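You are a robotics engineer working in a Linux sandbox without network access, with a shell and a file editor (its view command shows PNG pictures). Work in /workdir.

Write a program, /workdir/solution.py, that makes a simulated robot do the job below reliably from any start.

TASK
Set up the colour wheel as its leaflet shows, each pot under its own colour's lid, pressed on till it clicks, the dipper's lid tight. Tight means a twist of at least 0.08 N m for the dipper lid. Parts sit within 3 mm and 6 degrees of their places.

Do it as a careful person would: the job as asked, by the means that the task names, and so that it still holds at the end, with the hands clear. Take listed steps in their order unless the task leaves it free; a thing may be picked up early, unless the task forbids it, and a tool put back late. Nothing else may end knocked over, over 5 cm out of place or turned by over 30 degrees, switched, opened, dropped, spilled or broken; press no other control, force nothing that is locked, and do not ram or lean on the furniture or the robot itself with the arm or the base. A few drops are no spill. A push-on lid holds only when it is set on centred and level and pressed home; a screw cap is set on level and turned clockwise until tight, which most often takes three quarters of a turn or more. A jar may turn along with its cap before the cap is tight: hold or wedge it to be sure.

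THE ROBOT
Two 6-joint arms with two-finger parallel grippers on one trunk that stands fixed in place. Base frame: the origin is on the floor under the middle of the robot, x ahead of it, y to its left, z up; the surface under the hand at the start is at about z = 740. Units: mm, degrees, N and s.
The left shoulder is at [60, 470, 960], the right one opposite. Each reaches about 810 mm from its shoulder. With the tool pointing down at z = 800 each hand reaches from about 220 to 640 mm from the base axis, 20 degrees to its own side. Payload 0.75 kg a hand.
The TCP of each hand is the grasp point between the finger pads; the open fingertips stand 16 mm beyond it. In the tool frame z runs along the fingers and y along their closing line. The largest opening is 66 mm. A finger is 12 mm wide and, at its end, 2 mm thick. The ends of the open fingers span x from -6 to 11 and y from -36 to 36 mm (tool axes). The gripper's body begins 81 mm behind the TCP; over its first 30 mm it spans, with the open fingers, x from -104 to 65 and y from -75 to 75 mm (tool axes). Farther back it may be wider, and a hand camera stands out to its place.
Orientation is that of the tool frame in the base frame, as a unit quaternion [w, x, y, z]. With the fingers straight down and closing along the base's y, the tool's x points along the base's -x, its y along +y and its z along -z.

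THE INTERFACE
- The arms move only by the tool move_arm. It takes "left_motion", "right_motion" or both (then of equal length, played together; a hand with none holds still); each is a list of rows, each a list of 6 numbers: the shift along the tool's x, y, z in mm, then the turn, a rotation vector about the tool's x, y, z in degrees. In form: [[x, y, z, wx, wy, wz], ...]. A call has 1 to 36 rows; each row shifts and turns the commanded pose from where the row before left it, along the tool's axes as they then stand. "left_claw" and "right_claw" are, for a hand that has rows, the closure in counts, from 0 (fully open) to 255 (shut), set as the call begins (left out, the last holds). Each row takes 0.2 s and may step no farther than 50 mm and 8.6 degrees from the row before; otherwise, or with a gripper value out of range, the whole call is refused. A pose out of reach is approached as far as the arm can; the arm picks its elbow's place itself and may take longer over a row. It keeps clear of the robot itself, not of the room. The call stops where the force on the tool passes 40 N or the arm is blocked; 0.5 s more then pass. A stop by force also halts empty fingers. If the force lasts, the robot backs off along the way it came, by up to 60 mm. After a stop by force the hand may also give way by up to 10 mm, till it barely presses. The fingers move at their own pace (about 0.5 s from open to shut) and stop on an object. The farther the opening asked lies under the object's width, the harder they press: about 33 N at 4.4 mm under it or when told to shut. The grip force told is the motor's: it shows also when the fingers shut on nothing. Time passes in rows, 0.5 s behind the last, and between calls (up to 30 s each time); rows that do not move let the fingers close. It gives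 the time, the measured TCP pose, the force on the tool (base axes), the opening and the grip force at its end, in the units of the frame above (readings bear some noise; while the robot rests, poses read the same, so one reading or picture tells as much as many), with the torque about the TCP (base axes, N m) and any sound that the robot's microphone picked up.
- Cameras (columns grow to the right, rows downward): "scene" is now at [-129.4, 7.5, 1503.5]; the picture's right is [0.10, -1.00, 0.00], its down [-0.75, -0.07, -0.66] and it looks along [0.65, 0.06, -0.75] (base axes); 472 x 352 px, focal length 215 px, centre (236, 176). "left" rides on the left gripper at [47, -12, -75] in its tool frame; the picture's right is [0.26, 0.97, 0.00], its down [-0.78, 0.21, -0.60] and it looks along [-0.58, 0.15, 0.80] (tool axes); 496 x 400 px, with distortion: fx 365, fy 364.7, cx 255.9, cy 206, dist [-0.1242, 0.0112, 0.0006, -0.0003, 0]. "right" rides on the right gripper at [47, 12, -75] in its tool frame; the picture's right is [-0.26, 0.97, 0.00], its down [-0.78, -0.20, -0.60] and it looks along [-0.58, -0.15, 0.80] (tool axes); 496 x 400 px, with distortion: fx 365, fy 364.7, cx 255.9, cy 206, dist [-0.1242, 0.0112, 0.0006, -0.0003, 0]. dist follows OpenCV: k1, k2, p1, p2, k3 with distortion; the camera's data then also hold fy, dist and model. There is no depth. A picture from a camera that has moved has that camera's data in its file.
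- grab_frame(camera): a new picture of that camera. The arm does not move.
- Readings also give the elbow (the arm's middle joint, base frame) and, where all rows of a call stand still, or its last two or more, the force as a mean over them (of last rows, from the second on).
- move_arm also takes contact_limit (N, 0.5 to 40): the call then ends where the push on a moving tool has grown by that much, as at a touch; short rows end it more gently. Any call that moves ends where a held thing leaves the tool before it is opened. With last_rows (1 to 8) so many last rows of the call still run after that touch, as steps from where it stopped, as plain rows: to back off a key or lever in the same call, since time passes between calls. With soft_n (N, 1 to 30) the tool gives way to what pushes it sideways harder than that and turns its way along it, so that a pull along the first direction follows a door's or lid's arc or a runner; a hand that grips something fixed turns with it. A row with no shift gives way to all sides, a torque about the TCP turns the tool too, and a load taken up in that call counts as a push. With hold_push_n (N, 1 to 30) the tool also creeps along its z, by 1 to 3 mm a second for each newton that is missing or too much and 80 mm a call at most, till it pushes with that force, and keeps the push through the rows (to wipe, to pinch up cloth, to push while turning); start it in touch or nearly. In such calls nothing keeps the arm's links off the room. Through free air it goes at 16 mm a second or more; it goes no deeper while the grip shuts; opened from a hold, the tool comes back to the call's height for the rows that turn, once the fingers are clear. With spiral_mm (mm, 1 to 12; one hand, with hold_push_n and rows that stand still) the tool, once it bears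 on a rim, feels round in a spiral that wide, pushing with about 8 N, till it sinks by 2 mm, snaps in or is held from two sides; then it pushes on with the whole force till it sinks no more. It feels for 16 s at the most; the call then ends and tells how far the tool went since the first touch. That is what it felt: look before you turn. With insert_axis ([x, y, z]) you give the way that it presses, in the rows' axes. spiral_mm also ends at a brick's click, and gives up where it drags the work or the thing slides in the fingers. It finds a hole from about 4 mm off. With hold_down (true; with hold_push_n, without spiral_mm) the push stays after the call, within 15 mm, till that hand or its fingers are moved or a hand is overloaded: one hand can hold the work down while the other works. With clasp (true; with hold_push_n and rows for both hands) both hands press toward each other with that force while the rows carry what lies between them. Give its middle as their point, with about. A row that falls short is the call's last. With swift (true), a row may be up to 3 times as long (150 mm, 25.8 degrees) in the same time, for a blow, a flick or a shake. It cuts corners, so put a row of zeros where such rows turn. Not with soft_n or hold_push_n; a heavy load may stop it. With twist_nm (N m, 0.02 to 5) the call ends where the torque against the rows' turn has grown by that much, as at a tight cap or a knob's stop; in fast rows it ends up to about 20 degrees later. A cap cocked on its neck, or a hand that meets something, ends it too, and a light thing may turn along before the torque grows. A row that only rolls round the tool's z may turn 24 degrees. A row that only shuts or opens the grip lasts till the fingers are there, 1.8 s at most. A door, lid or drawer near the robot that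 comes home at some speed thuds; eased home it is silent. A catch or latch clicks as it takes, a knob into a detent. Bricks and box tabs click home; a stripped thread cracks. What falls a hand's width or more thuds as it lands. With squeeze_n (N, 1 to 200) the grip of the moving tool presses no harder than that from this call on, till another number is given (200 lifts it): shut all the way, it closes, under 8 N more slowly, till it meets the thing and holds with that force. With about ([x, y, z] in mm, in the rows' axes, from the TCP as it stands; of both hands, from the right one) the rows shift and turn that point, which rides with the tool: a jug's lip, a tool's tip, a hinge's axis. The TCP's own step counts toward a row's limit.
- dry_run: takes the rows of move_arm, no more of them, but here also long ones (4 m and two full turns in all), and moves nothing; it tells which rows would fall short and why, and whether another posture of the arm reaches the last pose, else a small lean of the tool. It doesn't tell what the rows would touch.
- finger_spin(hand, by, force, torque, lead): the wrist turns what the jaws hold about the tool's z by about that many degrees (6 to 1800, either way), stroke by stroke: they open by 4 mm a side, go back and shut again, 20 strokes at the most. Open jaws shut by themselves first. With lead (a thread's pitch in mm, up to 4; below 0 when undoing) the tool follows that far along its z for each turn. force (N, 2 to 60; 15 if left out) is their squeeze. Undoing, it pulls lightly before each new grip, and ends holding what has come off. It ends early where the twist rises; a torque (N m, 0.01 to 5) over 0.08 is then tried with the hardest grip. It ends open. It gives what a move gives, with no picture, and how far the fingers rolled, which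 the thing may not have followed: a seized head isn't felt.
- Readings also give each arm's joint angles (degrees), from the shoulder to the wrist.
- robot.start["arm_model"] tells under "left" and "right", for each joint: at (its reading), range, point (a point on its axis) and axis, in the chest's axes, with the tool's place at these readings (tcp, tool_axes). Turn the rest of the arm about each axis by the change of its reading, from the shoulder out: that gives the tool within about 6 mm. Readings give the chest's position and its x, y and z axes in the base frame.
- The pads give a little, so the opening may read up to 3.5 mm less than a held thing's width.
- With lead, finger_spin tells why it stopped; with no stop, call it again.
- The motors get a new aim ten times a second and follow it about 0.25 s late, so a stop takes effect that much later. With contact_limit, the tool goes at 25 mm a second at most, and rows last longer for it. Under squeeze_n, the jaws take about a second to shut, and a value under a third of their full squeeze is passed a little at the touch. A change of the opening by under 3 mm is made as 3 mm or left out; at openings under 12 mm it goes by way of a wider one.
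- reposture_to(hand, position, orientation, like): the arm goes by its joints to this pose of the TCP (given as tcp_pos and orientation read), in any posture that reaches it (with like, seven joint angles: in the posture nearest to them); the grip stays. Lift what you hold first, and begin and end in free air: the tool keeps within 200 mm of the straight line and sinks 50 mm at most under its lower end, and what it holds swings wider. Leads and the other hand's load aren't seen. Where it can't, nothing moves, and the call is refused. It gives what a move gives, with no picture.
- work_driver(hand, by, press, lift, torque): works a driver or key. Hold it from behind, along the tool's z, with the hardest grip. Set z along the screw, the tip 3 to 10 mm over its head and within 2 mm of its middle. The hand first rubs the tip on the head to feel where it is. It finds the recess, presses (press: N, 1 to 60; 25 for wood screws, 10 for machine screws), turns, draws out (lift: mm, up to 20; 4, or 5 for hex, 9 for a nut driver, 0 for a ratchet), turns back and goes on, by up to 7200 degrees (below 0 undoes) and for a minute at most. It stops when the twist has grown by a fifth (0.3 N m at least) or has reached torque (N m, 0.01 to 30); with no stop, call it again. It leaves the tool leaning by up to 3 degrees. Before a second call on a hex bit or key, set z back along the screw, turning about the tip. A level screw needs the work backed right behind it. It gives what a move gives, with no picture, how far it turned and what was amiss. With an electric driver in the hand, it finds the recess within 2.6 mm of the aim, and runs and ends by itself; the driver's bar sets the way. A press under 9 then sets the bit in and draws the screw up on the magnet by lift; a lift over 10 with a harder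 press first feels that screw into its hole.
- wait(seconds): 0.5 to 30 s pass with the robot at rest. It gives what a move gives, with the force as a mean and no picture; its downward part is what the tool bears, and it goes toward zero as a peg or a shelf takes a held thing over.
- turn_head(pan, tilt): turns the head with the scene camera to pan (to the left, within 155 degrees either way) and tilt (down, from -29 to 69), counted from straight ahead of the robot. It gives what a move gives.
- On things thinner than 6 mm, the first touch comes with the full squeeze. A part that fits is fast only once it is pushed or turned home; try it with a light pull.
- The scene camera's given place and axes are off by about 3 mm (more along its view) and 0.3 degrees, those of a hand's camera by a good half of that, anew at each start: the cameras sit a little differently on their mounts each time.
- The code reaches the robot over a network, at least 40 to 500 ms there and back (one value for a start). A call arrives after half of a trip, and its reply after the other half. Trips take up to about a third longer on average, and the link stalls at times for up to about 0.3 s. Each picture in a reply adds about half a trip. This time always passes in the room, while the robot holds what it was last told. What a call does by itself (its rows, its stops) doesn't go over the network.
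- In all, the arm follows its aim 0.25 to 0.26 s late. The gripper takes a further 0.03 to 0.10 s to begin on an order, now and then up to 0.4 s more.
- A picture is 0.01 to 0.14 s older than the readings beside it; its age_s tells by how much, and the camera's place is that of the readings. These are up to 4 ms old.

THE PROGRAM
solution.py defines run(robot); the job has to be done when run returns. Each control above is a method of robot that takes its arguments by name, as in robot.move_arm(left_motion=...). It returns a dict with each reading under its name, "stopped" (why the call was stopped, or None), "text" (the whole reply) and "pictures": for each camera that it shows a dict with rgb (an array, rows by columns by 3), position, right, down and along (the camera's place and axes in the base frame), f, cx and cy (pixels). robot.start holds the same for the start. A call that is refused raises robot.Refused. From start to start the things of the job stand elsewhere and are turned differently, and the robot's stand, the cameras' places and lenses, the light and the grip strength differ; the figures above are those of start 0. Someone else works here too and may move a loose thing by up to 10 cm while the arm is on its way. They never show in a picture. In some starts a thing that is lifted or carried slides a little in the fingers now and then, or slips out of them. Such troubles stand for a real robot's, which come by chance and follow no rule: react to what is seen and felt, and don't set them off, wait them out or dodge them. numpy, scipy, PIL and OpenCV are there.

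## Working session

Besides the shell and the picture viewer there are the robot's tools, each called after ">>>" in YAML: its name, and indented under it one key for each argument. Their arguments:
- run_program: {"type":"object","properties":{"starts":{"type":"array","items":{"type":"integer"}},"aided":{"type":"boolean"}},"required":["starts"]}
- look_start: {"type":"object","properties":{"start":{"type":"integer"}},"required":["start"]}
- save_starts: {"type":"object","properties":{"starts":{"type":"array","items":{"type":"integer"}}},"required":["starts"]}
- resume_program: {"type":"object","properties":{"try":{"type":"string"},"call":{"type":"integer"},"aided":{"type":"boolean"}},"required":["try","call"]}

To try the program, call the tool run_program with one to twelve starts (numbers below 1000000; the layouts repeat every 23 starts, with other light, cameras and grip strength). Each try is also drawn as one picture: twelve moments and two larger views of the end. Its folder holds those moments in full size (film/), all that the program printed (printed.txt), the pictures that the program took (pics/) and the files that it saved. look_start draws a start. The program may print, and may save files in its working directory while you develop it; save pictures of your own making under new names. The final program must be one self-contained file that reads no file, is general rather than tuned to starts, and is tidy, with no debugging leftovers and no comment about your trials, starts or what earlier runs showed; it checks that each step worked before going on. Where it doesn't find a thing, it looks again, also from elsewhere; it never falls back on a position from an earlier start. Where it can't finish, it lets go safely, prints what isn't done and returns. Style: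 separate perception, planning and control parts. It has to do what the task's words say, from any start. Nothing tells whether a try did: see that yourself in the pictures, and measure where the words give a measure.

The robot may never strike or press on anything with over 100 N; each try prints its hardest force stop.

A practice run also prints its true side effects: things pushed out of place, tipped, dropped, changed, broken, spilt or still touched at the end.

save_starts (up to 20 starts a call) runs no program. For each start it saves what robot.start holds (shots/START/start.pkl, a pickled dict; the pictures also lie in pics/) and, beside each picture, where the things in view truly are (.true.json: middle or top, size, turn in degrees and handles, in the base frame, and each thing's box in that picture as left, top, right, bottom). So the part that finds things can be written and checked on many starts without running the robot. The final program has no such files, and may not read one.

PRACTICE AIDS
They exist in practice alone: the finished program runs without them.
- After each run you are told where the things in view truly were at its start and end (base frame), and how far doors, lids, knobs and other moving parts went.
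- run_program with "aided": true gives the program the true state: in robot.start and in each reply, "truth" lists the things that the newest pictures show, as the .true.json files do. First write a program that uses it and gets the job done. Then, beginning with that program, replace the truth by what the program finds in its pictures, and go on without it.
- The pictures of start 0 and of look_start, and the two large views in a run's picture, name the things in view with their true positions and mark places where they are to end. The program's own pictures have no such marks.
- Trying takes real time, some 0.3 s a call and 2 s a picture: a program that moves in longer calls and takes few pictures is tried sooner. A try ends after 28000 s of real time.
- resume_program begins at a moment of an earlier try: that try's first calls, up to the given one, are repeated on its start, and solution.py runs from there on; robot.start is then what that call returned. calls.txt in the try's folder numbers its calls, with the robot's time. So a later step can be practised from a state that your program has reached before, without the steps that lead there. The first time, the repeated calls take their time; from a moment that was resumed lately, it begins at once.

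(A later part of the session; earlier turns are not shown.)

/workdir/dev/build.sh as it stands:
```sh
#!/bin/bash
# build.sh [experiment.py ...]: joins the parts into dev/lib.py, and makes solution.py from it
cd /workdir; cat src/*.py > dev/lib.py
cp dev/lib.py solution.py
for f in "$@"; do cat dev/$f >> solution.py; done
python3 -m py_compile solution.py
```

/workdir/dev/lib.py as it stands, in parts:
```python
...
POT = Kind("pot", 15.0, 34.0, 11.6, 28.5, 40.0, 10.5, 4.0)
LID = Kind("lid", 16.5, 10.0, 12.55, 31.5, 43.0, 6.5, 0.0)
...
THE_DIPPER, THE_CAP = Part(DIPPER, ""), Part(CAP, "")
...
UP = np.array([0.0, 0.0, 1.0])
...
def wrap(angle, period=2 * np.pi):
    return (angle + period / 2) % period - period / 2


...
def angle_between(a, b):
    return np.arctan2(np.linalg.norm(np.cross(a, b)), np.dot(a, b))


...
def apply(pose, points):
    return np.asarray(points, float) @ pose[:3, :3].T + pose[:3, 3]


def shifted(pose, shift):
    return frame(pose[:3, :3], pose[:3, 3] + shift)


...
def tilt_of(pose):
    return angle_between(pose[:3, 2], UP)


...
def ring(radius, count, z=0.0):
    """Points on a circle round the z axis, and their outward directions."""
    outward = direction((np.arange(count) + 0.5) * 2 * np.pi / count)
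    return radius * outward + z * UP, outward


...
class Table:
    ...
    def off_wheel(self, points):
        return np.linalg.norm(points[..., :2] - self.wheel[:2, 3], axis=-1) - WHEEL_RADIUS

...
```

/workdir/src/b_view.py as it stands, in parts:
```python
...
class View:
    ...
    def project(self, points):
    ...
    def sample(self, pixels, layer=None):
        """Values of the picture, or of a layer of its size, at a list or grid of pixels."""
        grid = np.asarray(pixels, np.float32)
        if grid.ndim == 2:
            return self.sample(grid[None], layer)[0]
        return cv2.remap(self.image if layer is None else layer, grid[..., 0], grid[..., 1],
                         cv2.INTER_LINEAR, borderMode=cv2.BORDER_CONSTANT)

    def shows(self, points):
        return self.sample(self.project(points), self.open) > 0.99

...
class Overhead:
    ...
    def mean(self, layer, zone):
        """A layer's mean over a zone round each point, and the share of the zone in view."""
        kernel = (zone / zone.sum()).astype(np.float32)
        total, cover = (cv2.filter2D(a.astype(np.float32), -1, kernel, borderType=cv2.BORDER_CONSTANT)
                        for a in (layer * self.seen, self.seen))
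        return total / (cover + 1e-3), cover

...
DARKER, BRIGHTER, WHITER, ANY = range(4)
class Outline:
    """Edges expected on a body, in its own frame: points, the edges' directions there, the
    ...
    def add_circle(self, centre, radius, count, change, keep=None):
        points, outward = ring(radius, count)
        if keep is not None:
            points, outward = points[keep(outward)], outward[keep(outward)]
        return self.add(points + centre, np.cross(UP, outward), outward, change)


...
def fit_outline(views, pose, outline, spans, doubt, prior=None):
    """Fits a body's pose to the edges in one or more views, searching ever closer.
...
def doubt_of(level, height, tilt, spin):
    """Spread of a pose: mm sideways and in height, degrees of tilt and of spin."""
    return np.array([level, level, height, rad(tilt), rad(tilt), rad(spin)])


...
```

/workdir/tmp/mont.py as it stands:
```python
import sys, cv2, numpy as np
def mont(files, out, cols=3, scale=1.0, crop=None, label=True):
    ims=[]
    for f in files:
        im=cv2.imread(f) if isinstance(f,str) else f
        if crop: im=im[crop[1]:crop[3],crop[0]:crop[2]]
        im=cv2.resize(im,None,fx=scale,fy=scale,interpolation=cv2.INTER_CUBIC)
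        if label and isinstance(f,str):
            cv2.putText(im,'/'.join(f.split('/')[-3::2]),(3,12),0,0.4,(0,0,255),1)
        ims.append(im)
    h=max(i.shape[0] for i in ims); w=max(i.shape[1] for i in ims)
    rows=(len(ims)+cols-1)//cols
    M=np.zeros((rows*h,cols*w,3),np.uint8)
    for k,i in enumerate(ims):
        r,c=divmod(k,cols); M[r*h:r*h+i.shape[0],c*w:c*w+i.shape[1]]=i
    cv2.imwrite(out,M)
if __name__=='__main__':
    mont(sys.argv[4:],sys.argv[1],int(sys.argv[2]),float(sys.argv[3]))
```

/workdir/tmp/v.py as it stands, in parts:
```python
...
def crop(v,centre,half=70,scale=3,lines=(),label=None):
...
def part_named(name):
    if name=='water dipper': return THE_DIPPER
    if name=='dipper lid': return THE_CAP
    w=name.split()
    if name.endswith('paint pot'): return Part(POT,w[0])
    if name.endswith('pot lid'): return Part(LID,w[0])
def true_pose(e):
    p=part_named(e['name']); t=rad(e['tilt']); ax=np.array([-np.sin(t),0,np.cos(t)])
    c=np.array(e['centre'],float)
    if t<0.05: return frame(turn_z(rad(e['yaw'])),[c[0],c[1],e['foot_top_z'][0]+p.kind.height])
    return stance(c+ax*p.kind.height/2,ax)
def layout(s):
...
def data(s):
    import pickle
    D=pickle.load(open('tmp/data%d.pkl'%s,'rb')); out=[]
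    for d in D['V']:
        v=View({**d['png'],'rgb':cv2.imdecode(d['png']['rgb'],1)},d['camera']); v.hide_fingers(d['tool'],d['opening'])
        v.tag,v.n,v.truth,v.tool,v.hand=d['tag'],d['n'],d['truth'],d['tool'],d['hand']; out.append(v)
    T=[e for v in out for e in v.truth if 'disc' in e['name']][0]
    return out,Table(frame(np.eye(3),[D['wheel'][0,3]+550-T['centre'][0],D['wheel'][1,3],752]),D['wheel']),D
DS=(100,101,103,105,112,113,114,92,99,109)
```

```bash
cd /workdir && cat dev/common.py dev/rec.py dev/x_data.py tmp/v.py
```

```text
import sys, time, pickle
sys.path.insert(0, '/workdir/dev')
from rec import Rec
np.set_printoptions(precision=2, suppress=True, linewidth=200)

def azimuth_to(arm, point):
    return heading(point - arm.chain.shoulder)

def viewpoint(arm, target, distance, yaw=0.0, pitch=0.0, roll=0.0, high=0.15):
    sight = unit(arm.mount[:3, :3] @ [0.0, -high, 1.0])
    spot = arm.mount[:3, 3] + distance * sight
    for extra in rad(np.arange(0, 70, 2)):
        rotation = attitude(azimuth_to(arm, target) + yaw, pitch + extra) @ turn_z(roll)
        pose = frame(rotation, target - rotation @ spot)
        if arm.reaches(pose, rad(22)):
            return pose

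def park(arm):
    return frame(attitude(0.0, 0.0), arm.chain.shoulder + [230, 0, -10])

CAL = ((300, 0, -10, 0), (240, 35, 5, 0), (330, 30, 0, 35), (220, 0, 12, -30), (250, -35, 5, 0),
       (330, -30, 0, -35), (210, 0, 12, 30), (250, 0, 22, 0), (185, 0, 5, 0))

def calibrate(robot, arm, wheel, doubt):
    pictures, sightings = [], []
    for k, (d, yaw, pitch, roll) in enumerate(CAL):
        goal = viewpoint(arm, wheel[:3, 3], d, rad(yaw), rad(pitch), rad(roll))
        arm.move(goal, speed=200.0, rest=1)
        picture = arm.picture()
        pictures.append((picture, arm.opening))
        if k == 0:
            arm.mount = locate_camera([(robot.start["pictures"][arm.hand], 66.0)] + pictures, arm.mount)
        view = View(picture, arm.pose @ arm.mount)
        view.hide_fingers(arm.pose, arm.opening)
        guess = wheel
        if k == 0:
            guess, contrast = search_wheel(view, wheel[:3, 3], 70)
            guess = fit_outline([view], guess, wheel_outline(empty_socket=False, dots=False), (14, 10, 6, 4), doubt_of(10, 10, 5, 5)).pose
            guess = orient_wheel([view], guess)
        fit = fit_outline([view], guess, wheel_outline(), (14, 8, 5, 3, 2), doubt_of(10, 10, 5, 5))
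        sightings.append((arm.angles, inverse(view.pose) @ fit.pose))
        if k == 0:
            mount = arm.mount
            prior = frame(turn_z(heading(fit.pose[:3, 0])), wheel[:3, 3]) if doubt[5] > 0.05 else wheel
        arm.chain, arm.mount, wheel = fit_arm(arm.read_chain, mount, sightings, prior, doubt)
    res = np.array([step_between(wheel, arm.chain.pose(a) @ arm.mount @ s) for a, s in sightings])
    print('rms', res[:, :3].std(0), np.degrees(res[:, 3:]).std(0), 'zeros', np.degrees(arm.chain.zeros), arm.chain.shoulder - arm.read_chain.shoulder, 'wheel', wheel[:3, 3])
    return wheel

def begin(robot):
    arms = {h: Arm(robot, h) for h in HANDS}
    p = robot.start["pictures"]["scene"]
    wheel, c = search_wheel(View(p, camera_pose(p)), np.array([500, 0, 0.]), 320)
    for a in arms.values():
        a.move(park(a), speed=220.0)
    doubt = doubt_of(8, 0.2, 0.05, 10)
    for h, a in arms.items():
        wheel = calibrate(robot, a, wheel, doubt)
        doubt = doubt_of(0.3, 0.2, 0.05, 0.1)
        a.move(park(a), speed=220.0)
    return arms, wheel

def arm_state(a):
    return {k: (v.__dict__ if isinstance(v, Chain) else v) for k, v in a.__dict__.items() if k not in ('robot', 'reply')}

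def checkpoint(robot, name, arms, **more):
    pickle.dump(dict(arms={h: arm_state(a) for h, a in arms.items()}, n=robot.n, **more), open(name + '.pkl', 'wb'))
    print('checkpoint', name, 'at call', robot.n)

def restore(robot, path):
    s = pickle.load(open('/workdir/runs/' + path + '.pkl', 'rb'))
    arms = {}
    for h, d in s['arms'].items():
        a = arms[h] = Arm.__new__(Arm)
        a.__dict__.update(d); a.robot = robot
        a.chain, a.read_chain = Chain(**a.chain), Chain(**a.read_chain)
    robot.n = s['n']
    return arms, s

def shoot(robot, arm, tag):
    v = arm.view()
    robot.note(tag, hand=arm.hand, camera=v.pose, tool=arm.pose, opening=arm.opening)
    return v

TIP = np.array([3.2, 0.0, 16.5])
KJ = np.array([60., 240., 250., 25., 110., 10.]) * 1000

def grasp_pose(arm, point, pitch, yaw=0.0):
    r = attitude(azimuth_to(arm, point) + yaw, pitch)
    return frame(r, point - r @ TIP)

def back(pose, d):
    return shifted(pose, -d * pose[:3, 2])

def disc(view, pose, radius, doubt, spans=(10, 6, 3, 2), change=WHITER):
    return fit_outline([view], pose, Outline().add_circle(0.0, radius, 48, change), spans, doubt)

def tell(arm, tag=''):
    r = arm.reply; h = arm.hand
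    extra = [l for l in r['text'].split('\n') if not l.startswith(('left', 'right', 't:', 'chest', 'head', 'stop'))]
    print(tag, 'n', arm.robot.n, 'tip', apply(arm.pose, TIP).round(1), 'F', r[h + '_force'], 'M', r[h + '_moment'], 'w', arm.opening, r[h + '_gripper_force'], (r['stopped'] or '')[:90], *extra)

def torques(arm):
    r = arm.reply; h = arm.hand
    return arm.read_chain.jacobian(arm.angles).T @ np.r_[r[h + '_force'], np.array(r[h + '_moment']) * 1000] / 1000

def push_command(arm, angles, force, way=np.array([0, 1, 0, 0, 0, 0.])):
    J = arm.chain.jacobian(angles)
    lev = J[:3] + np.cross(J[3:].T, arm.chain.pose(angles)[:3, :3] @ TIP).T
    return arm.command_for(angles + lev.T @ np.asarray(force, float) / KJ, way)

def true_of(robot, name):
    t = robot.truth
    t = t if isinstance(t, list) else [e for v in t.values() if isinstance(v, list) for e in v]
    return [(e['centre'], e['tilt']) for e in t if e['name'] == name]

def cap_outline(view, pose):
    toward = (view.eye - pose[:3, 3]) @ pose[:3, :3]
    toward = unit(toward * [1, 1, 0])
    return (Outline().add_circle(0.0, 23.95, 60, BRIGHTER, lambda o: o @ toward < 0.1)
            .add_circle(-11.5 * UP, 24.0, 60, BRIGHTER, lambda o: o @ toward > 0.3))

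def rim_outline(view, pose):
    toward = (view.eye - pose[:3, 3]) @ pose[:3, :3]
    toward = unit(toward * [1, 1, 0])
    return Outline().add_circle(0.0, 19.1, 60, ANY).add_circle(0.0, 20.45, 60, ANY, lambda o: o @ toward < 0.0)
import pickle, cv2, numpy as np, sys, time
class Rec:
    """Records every call and reply to log.pkl (stream of pickles)."""
    def __init__(s,robot):
        s._r=robot; s.start=robot.start; s.Refused=robot.Refused; s.f=open('log.pkl','wb'); s.n=0; s.truth=robot.start.get('truth')
        s.dump(dict(call='start',reply=s.pack(robot.start)))
    def pack(s,r):
        r=dict(r); r['pictures']={k:{**p,'rgb':cv2.imencode('.png',np.asarray(p['rgb']))[1]} for k,p in (r.get('pictures') or {}).items()}; return r
    def dump(s,e): pickle.dump(e,s.f); s.f.flush()
    def note(s,tag,**k): s.dump(dict(call='note',tag=tag,n=s.n,**k))
    def __getattr__(s,name):
        def f(**k):
            r=getattr(s._r,name)(**k); s.n+=1; s.truth=r.get('truth',s.truth); s.dump(dict(call=name,args=k,reply=s.pack(r),n=s.n)); return r
        return f
def load(path):
    out=[]
    with open(path+'/log.pkl','rb') as f:
        while True:
            try: out.append(pickle.load(f))
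            except EOFError: return out
def pic(e,h=None):
    P=e['reply']['pictures']; p=P[h] if h else next(iter(P.values())); return {**p,'rgb':cv2.imdecode(p['rgb'],1)}

def run(robot):
    robot = Rec(robot)
    t0 = time.process_time()
    sc = Scout(robot)
    sc.find_table()
    sc.align_arms()
    tb = sc.table
    truth = [e for e in robot.truth if 'disc' in e['name']][0]
    print('n', robot.n, 'wheel err', tb.wheel[:2, 3] - truth['centre'][:2], np.degrees(heading(tb.wheel[:3, 0])).round(1), *[np.degrees(a.chain.zeros).round(1) for a in sc.arms], 'cpu %.0f' % (time.process_time() - t0))
    robot.note('table', mat=tb.mat, wheel=tb.wheel)
    def gather():
        for e in robot.truth:
            if part_named(e['name']): tb.loose[part_named(e['name'])] = true_pose(e)
    TAG[0] = 'survey'
    for i, y in enumerate((340, 170, 0, -170, -340)):
        for x in (-220, -70, 80)[::1 if i % 2 == 0 else -1]:
            p = apply(tb.mat, [x, y, 8])
            a = sc.arms[int(p[1] < 0)]
            g = viewpoint(a, tb, p, 290, 0, rad(-21), high=0.2)
            if g is None: print('no view', p); continue
            sc.travel(a, g); a.view(); gather()
    print('missing', [str(p) for p in STEPS if p not in tb.loose])
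    for p in sorted(tb.loose, key=lambda p: -tb.loose[p][1, 3]):
        pose = tb.loose[p]
        m = plan_move(sc.arms, tb, p)
        if m.arm is None: print('no plan', str(p)); continue
        TAG[0] = 'close ' + str(p)
        g = backed(pose @ m.grasp, STANDOFF)
        ok = sc.travel(m.arm, g); m.arm.view(); gather()
        err = step_between(m.arm.pose, g)
        if not ok or np.abs(err[:3]).max() > 5: print(str(p), ok, err[:3], np.degrees(err[3:]), np.degrees(m.arm.angles), m.arm.reply['stopped'])
    for a in sc.arms: sc.park(a)
    print('t', a.reply['t'])
import sys; sys.path.insert(0,'dev'); sys.path.insert(0,'tmp')
from lib import *
from rec import load,pic
from mont import mont
np.set_printoptions(precision=2,suppress=True,linewidth=220)
def shots(run):
    L=load(run); out=[]
    for p,e in zip(L,L[1:]):
        if e['call']=='note' and 'camera' in e and p['call']=='grab_frame':
            v=View(pic(p),e['camera']); v.tag=e['tag']; v.n=e['n']; v.note=e; v.truth=p['reply'].get('truth')
            if 'tool' in e: v.hide_fingers(e['tool'],e['opening']); v.tool=e['tool']
            out.append(v)
    return out
def crop(v,centre,half=70,scale=3,lines=(),label=None):
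    c=np.round(v.project(np.array(centre,float)[None])[0]).astype(int)
    im=cv2.copyMakeBorder(v.image[...,::-1].astype(np.uint8),500,500,500,500,0)
    c=np.clip(c,-300,700)
    im=im[500+c[1]-half:500+c[1]+half,500+c[0]-half:500+c[0]+half]
    im=cv2.resize(im,None,fx=scale,fy=scale,interpolation=cv2.INTER_CUBIC)
    for pts in lines:
        for p in (v.project(pts)-c+half+0.5)*scale-0.5: cv2.circle(im,tuple(np.round(p*16).astype(int)),10,(0,0,255),-1,cv2.LINE_AA,4)
    if label: cv2.putText(im,label,(3,14),0,0.5,(0,0,255),1)
    return im
def part_named(name):
    if name=='water dipper': return THE_DIPPER
    if name=='dipper lid': return THE_CAP
    w=name.split()
    if name.endswith('paint pot'): return Part(POT,w[0])
    if name.endswith('pot lid'): return Part(LID,w[0])
def true_pose(e):
    p=part_named(e['name']); t=rad(e['tilt']); ax=np.array([-np.sin(t),0,np.cos(t)])
    c=np.array(e['centre'],float)
    if t<0.05: return frame(turn_z(rad(e['yaw'])),[c[0],c[1],e['foot_top_z'][0]+p.kind.height])
    return stance(c+ax*p.kind.height/2,ax)
def layout(s):
    import json
    T={}
    for c in ('scene','left','right'):
        for e in json.load(open('shots/%d/pics/000_%s.true.json'%(s,c)))['things']: T[e['name']]=e
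    w=T['colour wheel disc']
    t=Table(frame(np.eye(3),[550,w['centre'][1],752]),frame(turn_z(rad(w['yaw'])),[*w['centre'][:2],769]))
    for n,e in T.items():
        if part_named(n): t.loose[part_named(n)]=true_pose(e)
    return t
def data(s):
    import pickle
    D=pickle.load(open('tmp/data%d.pkl'%s,'rb')); out=[]
    for d in D['V']:
        v=View({**d['png'],'rgb':cv2.imdecode(d['png']['rgb'],1)},d['camera']); v.hide_fingers(d['tool'],d['opening'])
        v.tag,v.n,v.truth,v.tool,v.hand=d['tag'],d['n'],d['truth'],d['tool'],d['hand']; out.append(v)
    T=[e for v in out for e in v.truth if 'disc' in e['name']][0]
    return out,Table(frame(np.eye(3),[D['wheel'][0,3]+550-T['centre'][0],D['wheel'][1,3],752]),D['wheel']),D
DS=(100,101,103,105,112,113,114,92,99,109)
```

```bash
cd /workdir && cat dev/x_c1.py dev/x_c2.py dev/x_c3.py dev/x_c4.py; cat tmp/p3.py
```

```text
def run(robot):
    robot = Rec(robot)
    arms, s = restore(robot, '009_start0/cal'); wheel = s['wheel']
    L, R = arms['left'], arms['right']
    # stiffness
    g = grasp_pose(L, np.array([560, 200, 755.]), rad(20))
    L.move(shifted(g, [0, 0, 80]), g, opening=0)
    tell(L, 'above')
    for k in range(4):
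        g = shifted(g, [0, 0, -2]); L.move(g, speed=20, learn=False); tell(L, 'down')
    q0 = L.angles.copy()
    for F in ((0, 0, -5), (0, 0, -10), (0, 0, -15), (0, 0, -20), (0, 0, -25), (4, 4, -25), (-4, -4, -25), (4, -4, -25), (-4, 4, -25), (0, 0, -10), (0, 0, 0)):
        L.send([push_command(L, q0, F)], rest=2); tell(L, str(F))
        print('    tau', torques(L), 'lag', np.degrees(L.read_chain.solve(L.command) - L.angles), 'dq', np.degrees(L.angles - q0))
    L.move(shifted(g, [0, 0, 80]), opening=66)
    # pot
    pitch = rad(18)
    top = frame(np.eye(3), [399, 198, 786])
    L.move(back(grasp_pose(L, top[:3, 3] - [0, 0, 14], pitch), 60))
    f = disc(shoot(robot, L, 'pot'), top, 11.6, doubt_of(4, 0.7, 0.5, 0.01)); top = f.pose; print('pot', top[:3, 3], f.matched)
    g = grasp_pose(L, top[:3, 3] - [0, 0, 14], pitch)
    L.move(g, speed=80., opening=48); print(L.settle(g, TIP)); tell(L, 'at pot')
    f = disc(shoot(robot, L, 'pot'), top, 11.6, doubt_of(4, 3, 5, 0.01)); print('pot near', f.pose[:3, 3], f.pose[:3, 2], f.matched)
    L.send([], rest=5, opening=0); tell(L, 'shut')
    f = disc(shoot(robot, L, 'pot'), top, 11.6, doubt_of(4, 3, 5, 0.01)); print('pot shut', f.pose[:3, 3], f.pose[:3, 2], f.matched)
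    held = inverse(L.pose) @ f.pose; print('held', held[:3, 3], held[:3, 2])
    L.move(shifted(g, [0, 0, 60])); tell(L, 'up')
    well = apply(wheel, WELL_RING * well_direction('purple'))
    def place_pose(arm, held, point):
        r = attitude(azimuth_to(arm, point), pitch)
        return frame(r, point - r @ held[:3, 3])
    p = place_pose(L, held, well + [0, 0, 34 + 3])
    L.move(shifted(p, [0, 0, 25]))
    v = shoot(robot, L, 'pot')
    f = disc(v, L.pose @ held, 11.6, doubt_of(4, 3, 5, 0.01)); held = inverse(L.pose) @ f.pose; print('held', held[:3, 3], held[:3, 2], f.matched)
    for off in ((3, 0), (2, 0), (0, 2.5), (0, 0)):
        p = place_pose(L, held, well + [*off, 34 + 3])
        L.move(p, speed=60.); print('settle', off, L.settle(p, held[:3, 3]))
        for dz in (4, 8, 12, 16, 20):
            L.move(shifted(p, [0, 0, -dz]), speed=20., learn=False); print('   foot', (apply(L.pose @ held, [0, 0, -34]) - well).round(1), L.reply['left_force'], L.reply['stopped'])
        f = disc(shoot(robot, L, 'pot'), L.pose @ held, 11.6, doubt_of(4, 3, 5, 0.01)); held = inverse(L.pose) @ f.pose; print('held', held[:3, 3], held[:3, 2], f.matched, true_of(robot, 'purple paint pot'))
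    L.send([], rest=3, opening=42); tell(L, 'open')
    L.move(back(L.pose, 60), speed=80.)
    f = disc(shoot(robot, L, 'pot'), f.pose, 11.6, doubt_of(4, 3, 5, 0.01)); print('placed', f.pose[:3, 3] - well, f.pose[:3, 2], true_of(robot, 'purple paint pot'))
    L.move(shifted(L.pose, [0, 0, 60]), park(L), speed=220.)
    checkpoint(robot, 'pot', arms, wheel=wheel, pot=f.pose)

def run(robot):
    robot = Rec(robot)
    arms, s = restore(robot, '010_start0/pot'); wheel = s['wheel']; pot = s['pot']
    L, R = arms['left'], arms['right']
    g = grasp_pose(R, np.array([560, -330, 754.]), rad(20))
    R.move(shifted(g, [0, 0, 80]), g, opening=0)
    R.settle(g, TIP)
    q0 = R.angles.copy()
    base = R.read_chain.solve(push_command(R, q0, (0, 0, -18)))
    for j, d in ((0, 0), (0, 1), (0, -1), (0, 1), (3, 1.2), (3, -1.2), (3, 1.2), (4, 1), (4, -1), (5, 3), (5, -3), (0, 0)):
        R.send([R.read_chain.pose(base + rad(d) * np.eye(6)[j])], rest=2)
        print(j, d, R.reply['right_force'], 'tau', torques(R), 'lag', np.degrees(R.read_chain.solve(R.command) - R.angles), 'dq', np.degrees(R.angles - q0))
    R.move(shifted(g, [0, 0, 80]), opening=66)
    pitch = rad(19)
    top = frame(np.eye(3), [542, -81, 762])
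    R.move(back(grasp_pose(R, top[:3, 3] - [0, 0, 6], pitch), 60))
    f = disc(shoot(robot, R, 'lid'), top, 12.55, doubt_of(4, 0.7, 0.5, 0.01)); top = f.pose; print('lid', top[:3, 3], f.matched)
    g = grasp_pose(R, top[:3, 3] - [0, 0, 6.5], pitch)
    R.move(g, speed=80., opening=48); print(R.settle(g, TIP)); tell(R, 'at lid')
    R.send([], rest=5, opening=0); tell(R, 'shut')
    R.move(shifted(g, [0, 0, 80])); tell(R, 'up')
    held = inverse(g) @ top
    f = disc(shoot(robot, R, 'lid'), R.pose @ held, 12.55, doubt_of(4, 3, 5, 0.01)); held = inverse(R.pose) @ f.pose; print('held', held[:3, 3], held[:3, 2], f.matched)
    def place_pose(arm, held, point):
        r = attitude(azimuth_to(arm, point), pitch)
        return frame(r, point - r @ held[:3, 3])
    p = place_pose(R, held, pot[:3, 3] + [0, 0, 10 + 3])
    R.move(shifted(p, [0, 0, 22]))
    v = shoot(robot, R, 'lid')
    f = disc(v, R.pose @ held, 12.55, doubt_of(4, 3, 5, 0.01)); held = inverse(R.pose) @ f.pose; print('held', held[:3, 3], held[:3, 2], f.matched)
    f = disc(v, pot, 11.6, doubt_of(2, 0.7, 0.5, 0.01)); print('pot', f.pose[:3, 3], f.pose[:3, 3] - pot[:3, 3], f.matched); pot = f.pose
    checkpoint(robot, 'lid', arms, wheel=wheel, pot=pot, held=held)
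    p = place_pose(R, held, pot[:3, 3] + [0, 0, 10 + 2])
    R.move(p, speed=60.); print('settle', R.settle(p, held[:3, 3]))
    def where(): return (apply(R.pose, held[:3, 3]) - pot[:3, 3]).round(1)
    for dz in (3, 5, 7):
        R.move(shifted(p, [0, 0, -dz]), speed=20., learn=False); print('   top', where(), R.reply['right_force'])
    q0 = R.angles.copy()
    for F in (2, 4, 6, 9, 12, 15, 18, 21, 24, 27):
        R.send([push_command(R, q0, (0, 0, -F))], rest=1); tell(R, '%d %s' % (F, where()))
    print(R.reply['text'], R.reply.keys())
    R.send([push_command(R, R.angles, (0, 0, 0))], rest=1)
    f = disc(shoot(robot, R, 'lid'), R.pose @ held, 12.55, doubt_of(4, 3, 5, 0.01)); held = inverse(R.pose) @ f.pose; print('held', held[:3, 3], held[:3, 2], f.matched)
    R.send([], rest=3, opening=44); tell(R, 'open')
    R.move(back(R.pose, 60), speed=80.)
    f = disc(shoot(robot, R, 'lid'), f.pose, 12.55, doubt_of(4, 3, 5, 0.01)); print('placed', f.pose[:3, 3] - pot[:3, 3], f.pose[:3, 2], true_of(robot, 'purple pot lid'), true_of(robot, 'purple paint pot'))

def run(robot):
    robot = Rec(robot)
    arms, s = restore(robot, '009_start0/cal'); wheel = s['wheel']
    L, R = arms['left'], arms['right']
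    pitch = rad(12)
    top = frame(turn_z(rad(34)), [638, 360.4, 801.7])
    L.move(back(grasp_pose(L, top[:3, 3] - [0, 0, 20], pitch), 70))
    f = fit_outline([shoot(robot, L, 'dipper')], top, rim_outline, (2, 2), doubt_of(2, 0.7, 0.5, 0.01)); top = f.pose; print('dipper', top[:3, 3], f.matched)
    g = grasp_pose(L, top[:3, 3] - [0, 0, 20], pitch)
    L.move(g, speed=80.); print(L.settle(g, TIP)); tell(L, 'at dipper')
    L.send([], rest=5, opening=0); tell(L, 'shut')
    held = inverse(L.pose) @ top; held[1, 3] = 0
    shoot(robot, L, 'dipper')
    L.move(shifted(g, [0, 0, 70])); tell(L, 'up')
    def place_pose(lift):
        want = azimuth_to(L, wheel[:3, 3])
        p = wheel @ frame(np.eye(3), [0, 0, 49.5 + lift]) @ inverse(held)
        k = np.round(wrap(want - heading(p[:3, 2])) / (np.pi / 3))
        return wheel @ frame(turn_z(k * np.pi / 3), [0, 0, 49.5 + lift]) @ inverse(held)
    L.move(place_pose(55), place_pose(25))
    v = shoot(robot, L, 'dipper')
    f = fit_outline([v], L.pose @ held, rim_outline, (3, 2, 2), doubt_of(1, 1, 1, 0.01)); print('held', held[:3, 3], (inverse(L.pose) @ f.pose)[:3, 3], f.matched, true_of(robot, 'water dipper'))
    held = inverse(L.pose) @ f.pose
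    p = place_pose(3)
    L.move(p, speed=60.); print('settle', L.settle(p, held[:3, 3]))
    for dz in (4, 8, 12, 16, 19):
        L.move(shifted(p, [0, 0, -dz]), speed=20., learn=False); print('   foot', (apply(L.pose @ held, [0, 0, -49.5]) - wheel[:3, 3]).round(1), L.reply['left_force'], L.reply['stopped'])
    L.send([], rest=3, opening=60); tell(L, 'open')
    L.move(back(L.pose, 70), speed=80.)
    f = fit_outline([shoot(robot, L, 'dipper')], wheel @ frame(np.eye(3), [0, 0, 37.5]), rim_outline, (3, 2, 2), doubt_of(2, 1, 1, 0.01)); print('placed', f.pose[:3, 3] - wheel[:3, 3], true_of(robot, 'water dipper'))
    rim = f.pose
    L.move(shifted(L.pose, [0, 0, 40]), park(L), speed=220., opening=66)
    pitch = rad(32)
    top = frame(np.eye(3), [658.4, -232.2, 764])
    R.move(back(grasp_pose(R, top[:3, 3] - [0, 0, 7], pitch), 60))
    f = fit_outline([shoot(robot, R, 'cap')], top, cap_outline, (8, 4, 2), doubt_of(4, 0.7, 0.5, 0.01)); top = f.pose; print('cap', top[:3, 3], f.matched)
    g = grasp_pose(R, top[:3, 3] - [0, 0, 7], pitch)
    R.move(g, speed=80.); print(R.settle(g, TIP)); tell(R, 'at cap')
    R.send([], rest=5, opening=0); tell(R, 'shut')
    held = inverse(R.pose) @ top; held[1, 3] = 0
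    R.move(shifted(g, [0, 0, 90])); tell(R, 'up')
    def place_pose(arm, held, point):
        r = attitude(azimuth_to(arm, point), pitch)
        return frame(r, point - r @ held[:3, 3])
    p = place_pose(R, held, rim[:3, 3] + [0, 0, 12 + 2])
    R.move(shifted(p, [0, 0, 25]))
    f = fit_outline([shoot(robot, R, 'cap')], R.pose @ held, cap_outline, (6, 3, 2), doubt_of(2, 2, 2, 0.01)); print('held', held[:3, 3], (inverse(R.pose) @ f.pose)[:3, 3], f.matched)
    held = inverse(R.pose) @ f.pose
    p = place_pose(R, held, rim[:3, 3] + [0, 0, 12 + 2])
    R.move(p, speed=60.); print('settle', R.settle(p, held[:3, 3]))
    def where(): return (apply(R.pose, held[:3, 3]) - rim[:3, 3]).round(1)
    for dz in (3, 6, 9, 12):
        R.move(shifted(p, [0, 0, -dz]), speed=20., learn=False); tell(R, str(where()))
    checkpoint(robot, 'capon', arms, wheel=wheel, rim=rim, held=held)
    q0 = R.angles.copy()
    for F in (2, 5, 0):
        R.send([push_command(R, q0, (0, 0, -F))], rest=1); tell(R, '%d %s' % (F, where()))
    R.send([], rest=3, opening=64); tell(R, 'open')
    R.move(back(R.pose, 60), speed=80.)
    f = fit_outline([shoot(robot, R, 'cap')], shifted(rim, [0, 0, 5]), cap_outline, (10, 6, 3, 2), doubt_of(3, 3, 3, 0.01)); print('cap on', f.pose[:3, 3] - rim[:3, 3], f.pose[:3, 2], f.matched, true_of(robot, 'dipper lid'))
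    R.move(shifted(R.pose, [0, 0, 40]), park(R), speed=220., opening=66)
    checkpoint(robot, 'cap', arms, wheel=wheel, rim=rim, cap=f.pose)

def run(robot):
    robot = Rec(robot)
    arms, s = restore(robot, '012_start0/cap'); wheel = s['wheel']; rim = s['rim']; cap = s['cap']
    L, R = arms['left'], arms['right']
    pitch = rad(13)
    tight = False
    for stroke in range(9):
        g = grasp_pose(L, cap[:3, 3] - [0, 0, 6], pitch, rad(40))
        L.move(back(g, 45), opening=66)
        v = shoot(robot, L, 'cap')
        f = fit_outline([v], frame(np.eye(3), cap[:3, 3]), cap_outline, (6, 3, 2), doubt_of(3, 2, 2, 0.01)); cap = f.pose
        w = fit_outline([v], wheel, wheel_outline(empty_socket=False), (8, 4, 2), doubt_of(3, 0.5, 0.2, 3))
        print('stroke', stroke, 'cap', cap[:3, 3] - rim[:3, 3], cap[:3, 2], f.matched, 'wheel', w.pose[:3, 3], np.degrees(heading(w.pose[:3, 0])).round(2))
        if tight: break
        g = grasp_pose(L, cap[:3, 3] - [0, 0, 6], pitch, rad(40))
        L.move(g, speed=80.); L.settle(g, TIP, level=1.0)
        L.send([], rest=4, opening=0)
        centre = apply(L.pose, TIP); start = L.pose
        out = []
        for k in range(1, 9):
            cmds = []
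            for a in (k * 10 - 5, k * 10):
                r = turn_z(-rad(a)) @ start[:3, :3]
                q = L.chain.solve(frame(r, centre - r @ TIP))
                way = np.sign(q - L.angles) * [1, 0, 0, 1, 0, 1] + [0, 1, 0, 0, 0, 0]
                cmds.append(push_command(L, q, (0, 0, -5), way))
            L.send(cmds)
            turned = -np.degrees(turn_of(L.pose[:3, :3] @ start[:3, :3].T))[2]
            m = L.reply['left_moment'][2]
            heard = [l for l in L.reply['text'].split('\n') if l.startswith('heard')]
            out.append('%.0f:%.2f z%.1f F%s %s' % (turned, m, (apply(L.pose, TIP) - centre)[2], np.round(L.reply['left_force']).astype(int), ' '.join(heard)))
            if m > 0.22: tight = True; break
        print('  ', *out, sep='| ')
        L.send([push_command(L, L.angles, (0, 0, 0), np.zeros(6))])
        L.send([], rest=2, opening=62)
        L.move(back(L.pose, 45))
    print(robot.truth)
from v import *
import pickle, time, json, sys
class R: pass
r=R(); r.start=pickle.load(open('shots/0/start.pkl','rb'))
arms=[Arm(r,h) for h in HANDS]
def say(m):
    return '%s%d:%.0f'%(m.arm.hand[0].upper(),np.degrees(np.arccos(-m.grasp[2,2])),m.cost)
for s in map(int,sys.argv[1:]):
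    t=layout(s); t0=time.time(); out=[]
    for p in STEPS:
        if p in t.loose and shut_in(arms,t,p):
            m=plan_move(arms,t,p,False)
            if m.arm: out.append('[early %s %s]'%(p,say(m))); t.loose[p]=m.goal
            else: out.append('[early NONE %s]'%str(p))
    for p in STEPS:
        if p in t.loose:
            txt=''
            for k in range(4):
                m=plan_move(arms,t,p)
                if m.arm is None: txt+='NONE %s %d'%(t.loose[p][:2,3].round(),np.degrees(tilt_of(t.loose[p]))); break
                txt+=say(m)
                if m.goal is None: break
                txt+='>'; t.loose[p]=m.goal
            out.append(txt); del t.loose[p]
        else: out.append('-')
        t.seated[p]=seat_of(p)
    print(s,t.wheel[:2,3],'%.0fs'%(time.time()-t0),' '.join(out),flush=True)
```

View /workdir/start0/pics/000_scene.png

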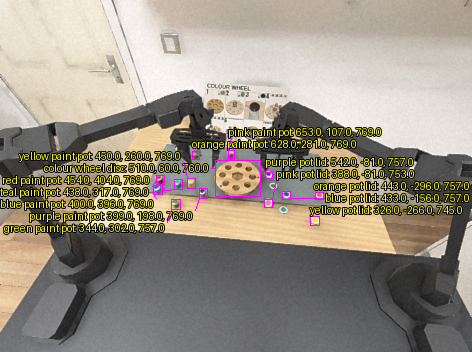

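```bash
cd /workdir && dev/build.sh && cat tmp/mont.py && cat > tmp/e7.py <<'E'
from v import *
s=int(sys.argv[1]); V,t,D=data(s)
S=[v for v in V if v.tag=='survey']
ims=[v.image[...,::-1].astype(np.uint8) for v in S]
idx=list(map(int,sys.argv[2:])) or range(12)
rows=[np.hstack([ims[i] for i in list(idx)[k:k+3]]) for k in range(0,len(idx),3)]
cv2.imwrite('tmp/a.png',np.vstack(rows))
E
python3 tmp/e7.py 100 0 1 2 3 4 5 9 10 11
```

```text
import sys, cv2, numpy as np
def mont(files, out, cols=3, scale=1.0, crop=None, label=True):
    ims=[]
    for f in files:
        im=cv2.imread(f) if isinstance(f,str) else f
        if crop: im=im[crop[1]:crop[3],crop[0]:crop[2]]
        im=cv2.resize(im,None,fx=scale,fy=scale,interpolation=cv2.INTER_CUBIC)
        if label and isinstance(f,str):
            cv2.putText(im,'/'.join(f.split('/')[-3::2]),(3,12),0,0.4,(0,0,255),1)
        ims.append(im)
    h=max(i.shape[0] for i in ims); w=max(i.shape[1] for i in ims)
    rows=(len(ims)+cols-1)//cols
    M=np.zeros((rows*h,cols*w,3),np.uint8)
    for k,i in enumerate(ims):
        r,c=divmod(k,cols); M[r*h:r*h+i.shape[0],c*w:c*w+i.shape[1]]=i
    cv2.imwrite(out,M)
if __name__=='__main__':
    mont(sys.argv[4:],sys.argv[1],int(sys.argv[2]),float(sys.argv[3]))
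```

View /workdir/tmp/a.png

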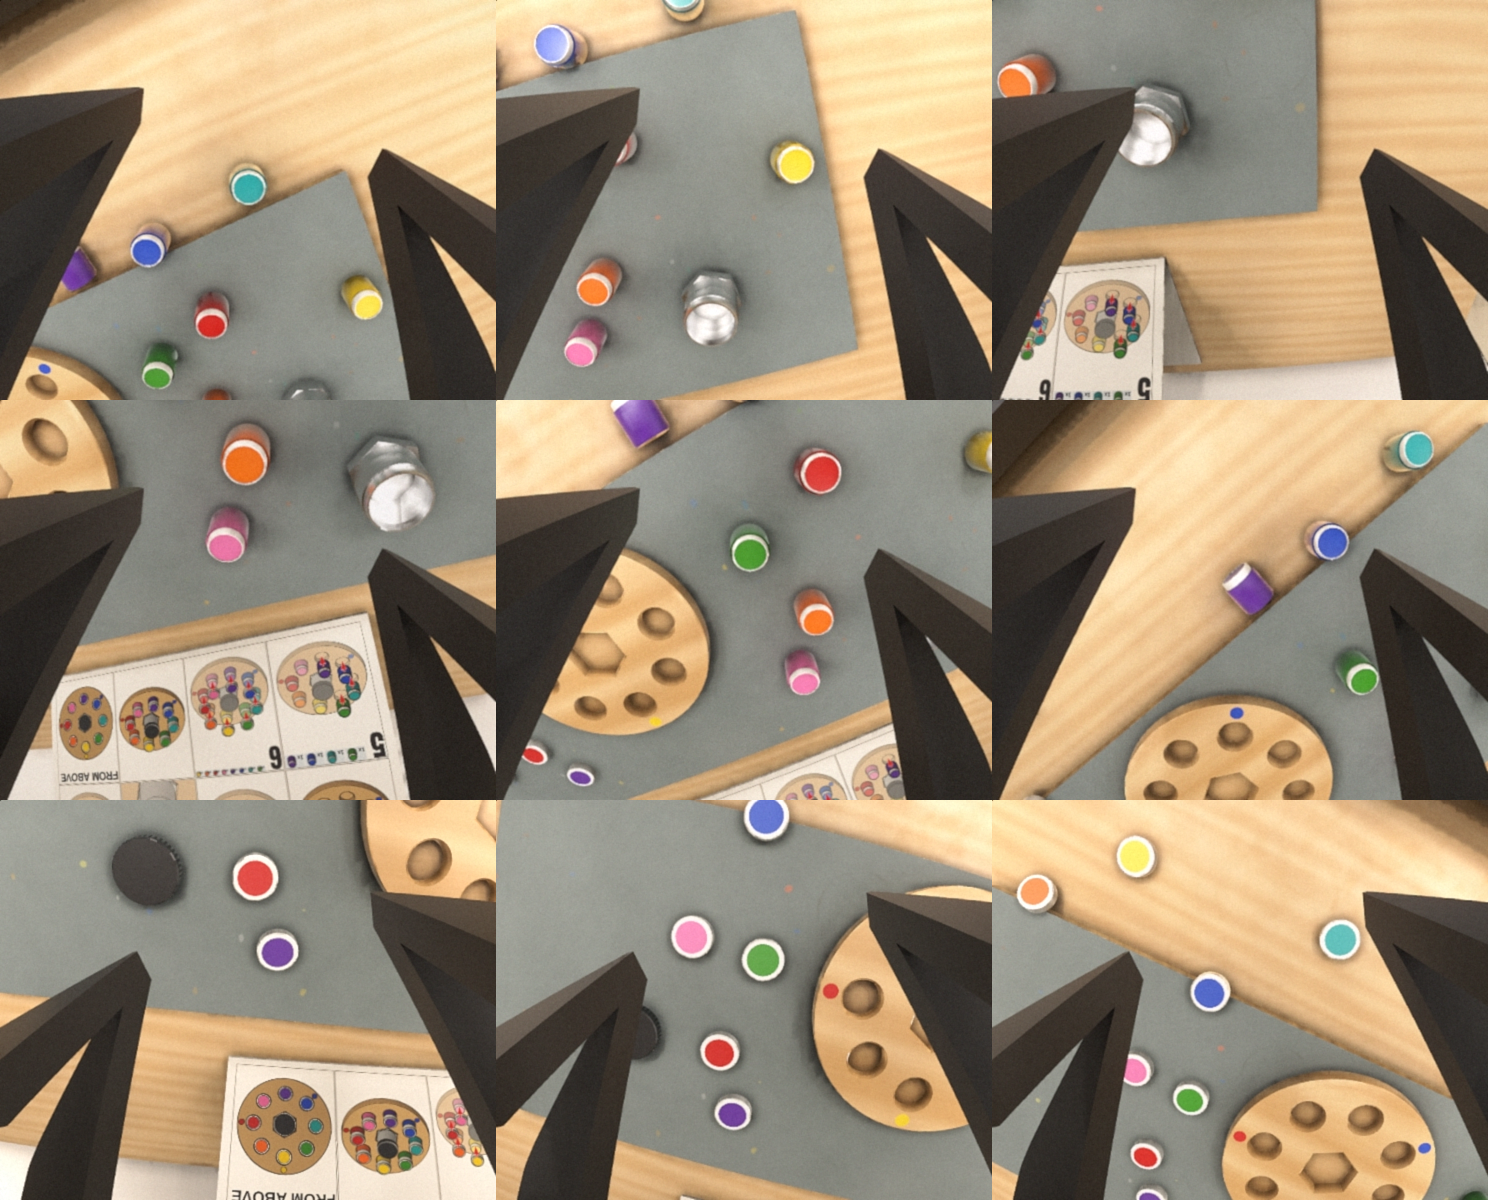

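```bash
cd /workdir && cat >> tmp/v.py <<'E'
def truths(v):
    return {part_named(e['name']):true_pose(e) for e in v.truth if part_named(e['name'])}
def offset(V,t):
    T=[e for v in V if v.tag=='survey' for e in v.truth if 'disc' in e['name']][0]
    return np.r_[t.wheel[:2,3]-T['centre'][:2],0]
def hsv(c):
    return cv2.cvtColor(np.asarray(c,np.float32).reshape(1,-1,3),cv2.COLOR_RGB2HSV)[0]
E
cat > tmp/e8.py <<'E'
from v import *
from collections import defaultdict
St=defaultdict(list)
for s in DS:
    V,t,D=data(s); off=offset(V,t); mats=defaultdict(list)
    for v in V:
        if v.tag=='calibrate': continue
        g=apply(t.mat,np.random.uniform(-1,1,(3000,3))*[140,380,0]); g=g[v.shows(g)&(t.off_wheel(g)>10)]
        if len(g)<30: continue
        mat=np.median(v.sample(v.project(g)),0); mats[v.hand].append(mat)
        g=apply(t.mat,np.random.uniform(-1,1,(3000,3))*[80,380,0]+[-260,0,-12]); g=g[v.shows(g)]
        gain=mat.mean()/mat
        if len(g)>30: St['wood'].append(hsv(np.median(v.sample(v.project(g)),0)*gain)[0])
        for p,pose in truths(v).items():
            if not p.colour or tilt_of(pose)>0.5: continue
            pose=shifted(pose,off)
            f=fit_outline([v],pose,Outline().add_circle(0.0,p.kind.face,48,WHITER),(8,4,2),doubt_of(4,1,1,.01))
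            if f.matched<40: continue
            St[p.colour].append(hsv(np.median(v.sample(v.project(apply(f.pose,ring(7,12)[0]))),0)*gain)[0])
            if p.kind is LID: St['white'].append(hsv(np.median(v.sample(v.project(apply(f.pose,ring(14.3,12)[0]))),0)*gain)[0])
    print(s,{h:(np.median(m,0).round(),np.percentile(np.mean(m,1),[0,100]).round()) for h,m in mats.items()})
for k,a in St.items():
    a=np.array(a); 
    if k=='red': a[:,0]=wrap(a[:,0],360)
    print(k,len(a),*[np.percentile(a[:,i],[0,2,50,98,100]) for i in range(3)])
E
python3 tmp/e8.py
```

```text
100 {'left': (array([135., 135., 128.], dtype=float32), array([114., 144.])), 'right': (array([142., 144., 135.], dtype=float32), array([119., 174.]))}
101 {'left': (array([140., 146., 144.], dtype=float32), array([ 97., 164.])), 'right': (array([146., 152., 145.], dtype=float32), array([117., 185.]))}
103 {'left': (array([161., 160., 150.], dtype=float32), array([103., 178.])), 'right': (array([162., 157., 141.], dtype=float32), array([104., 184.]))}
105 {'left': (array([133., 136., 126.], dtype=float32), array([114., 144.])), 'right': (array([157., 158., 147.], dtype=float32), array([122., 191.]))}
112 {'left': (array([153., 155., 138.], dtype=float32), array([138., 157.])), 'right': (array([160., 163., 147.], dtype=float32), array([122., 181.]))}
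113 {'left': (array([158., 159., 146.], dtype=float32), array([126., 176.])), 'right': (array([139., 142., 130.], dtype=float32), array([ 98., 164.]))}
114 {'left': (array([131., 141., 137.], dtype=float32), array([103., 152.])), 'right': (array([139., 147., 143.], dtype=float32), array([105., 172.]))}
92 {'left': (array([136., 149., 151.], dtype=float32), array([105., 170.])), 'right': (array([126., 135., 131.], dtype=float32), array([ 93., 144.]))}
99 {'left': (array([146., 144., 131.], dtype=float32), array([112., 165.])), 'right': (array([152., 149., 134.], dtype=float32), array([124., 160.]))}
109 {'left': (array([130., 143., 137.], dtype=float32), array([106., 164.])), 'right': (array([144., 152., 146.], dtype=float32), array([123., 164.]))}
wood 157 [ 21.65  26.45  33.14  79.21 333.4 ] [0.04 0.12 0.27 0.4  0.56] [103.76 197.18 245.9  266.12 270.31]
green 37 [ 92.64  96.98 104.33 130.35 190.37] [0.17 0.21 0.59 0.7  0.7 ] [134.2  134.69 167.53 219.35 219.81]
red 121 [-121.66   -0.99    1.22    2.46    8.3 ] [0.19 0.37 0.75 0.82 0.83] [146.47 171.52 223.37 253.98 260.71]
white 330 [  0.79   2.86 277.15 357.8  359.98] [0.01 0.02 0.08 0.19 0.53] [176.28 211.99 253.48 273.18 367.49]
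purple 116 [266.24 267.24 269.64 272.08 298.45] [0.13 0.37 0.58 0.63 0.66] [103.39 133.54 177.05 208.9  216.07]
blue 92 [225.3  227.19 229.3  234.13 237.78] [0.32 0.38 0.66 0.75 0.84] [156.41 164.44 216.97 268.3  287.58]
teal 57 [159.11 181.04 183.31 186.43 187.88] [0.19 0.3  0.65 0.77 0.77] [138.55 141.61 190.35 232.76 243.59]
yellow 61 [47.14 47.36 52.67 61.77 68.33] [0.27 0.29 0.62 0.88 0.89] [205.81 216.16 249.58 265.53 265.65]
orange 103 [17.32 17.66 22.12 27.02 30.79] [0.16 0.3  0.68 0.9  0.92] [183.53 192.23 243.69 265.88 271.38]
pink 83 [245.47 309.51 329.12 333.74 356.24] [0.2  0.22 0.43 0.52 0.52] [162.91 180.66 240.27 263.58 271.88]
```

```bash
cd /workdir && cat > tmp/e9.py <<'E'
from v import *
ims=[]
for s in DS:
    V,t,D=data(s); off=offset(V,t); n={}
    for v in V:
        if v.tag=='calibrate': continue
        for p,pose in truths(v).items():
            if p.kind is POT and tilt_of(pose)>0.5:
                c=apply(shifted(pose,off),[0,0,-17])
                if v.shows(c+ring(22,8)[0]).all() and n.get(p,0)<5:
                    n[p]=n.get(p,0)+1; ims.append(crop(v,c,45,2,label='%d %s'%(s,v.tag[:9])))
print(len(ims)); mont(ims[:48],'tmp/a.png',8)
E
python3 tmp/e9.py
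```

```text
33
```

View /workdir/tmp/a.png

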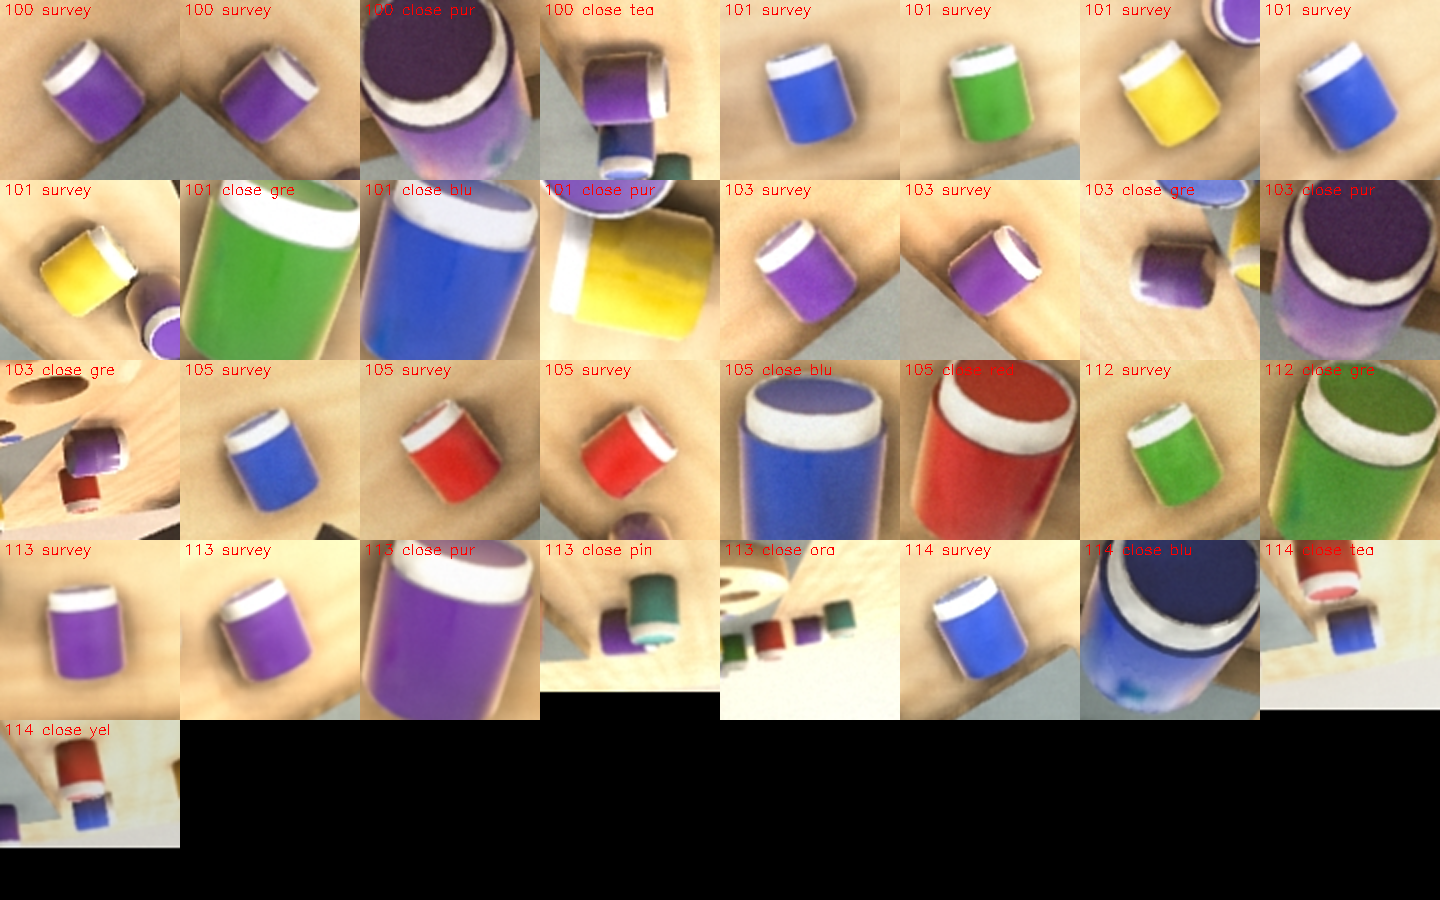

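```bash
cd /workdir && cat > tmp/e10.py <<'E'
from v import *
ims=[]
for s in DS:
    V,t,D=data(s); off=offset(V,t); n=0
    for v in V:
        if v.tag=='calibrate': continue
        for p,pose in truths(v).items():
            if p==THE_DIPPER:
                c=apply(shifted(pose,off),[0,0,-20])
                d=np.linalg.norm(c-v.eye)
                if v.shows(c+ring(22,8)[0]).all() and n<4 and d<400 and v.tag=='survey':
                    n+=1; ims.append(crop(v,c,60,2,label='%d %d %d'%(s,d,np.degrees(angle_between(v.eye-c,UP)))))
print(len(ims)); mont(ims[:30],'tmp/a.png',6)
for s in range(23):
    t=layout(s); print(s,t.loose[THE_DIPPER][:3,3] if THE_DIPPER in t.loose else None,end='; ')
E
python3 tmp/e10.py
```

```text
21
0 [639.  360.  801.5]; 1 [623.  329.  801.5]; 2 [533.  412.  801.5]; 3 [636.  190.  801.5]; 4 [651.  225.  801.5]; 5 [521.  306.  801.5]; 6 [572.  234.  801.5]; 7 [529.  307.  801.5]; 8 [610.  186.  801.5]; 9 [538.  299.  801.5]; 10 [633.  136.  801.5]; 11 [633.  292.  801.5]; 12 [539.  238.  801.5]; 13 [538.  318.  801.5]; 14 [594.  356.  801.5]; 15 [571.  385.  801.5]; 16 [617.  377.  801.5]; 17 [609.  297.  801.5]; 18 [573.  327.  801.5]; 19 [617.  288.  801.5]; 20 [558.  200.  801.5]; 21 [545.  395.  801.5]; 22 [640.  101.  801.5]; 
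```

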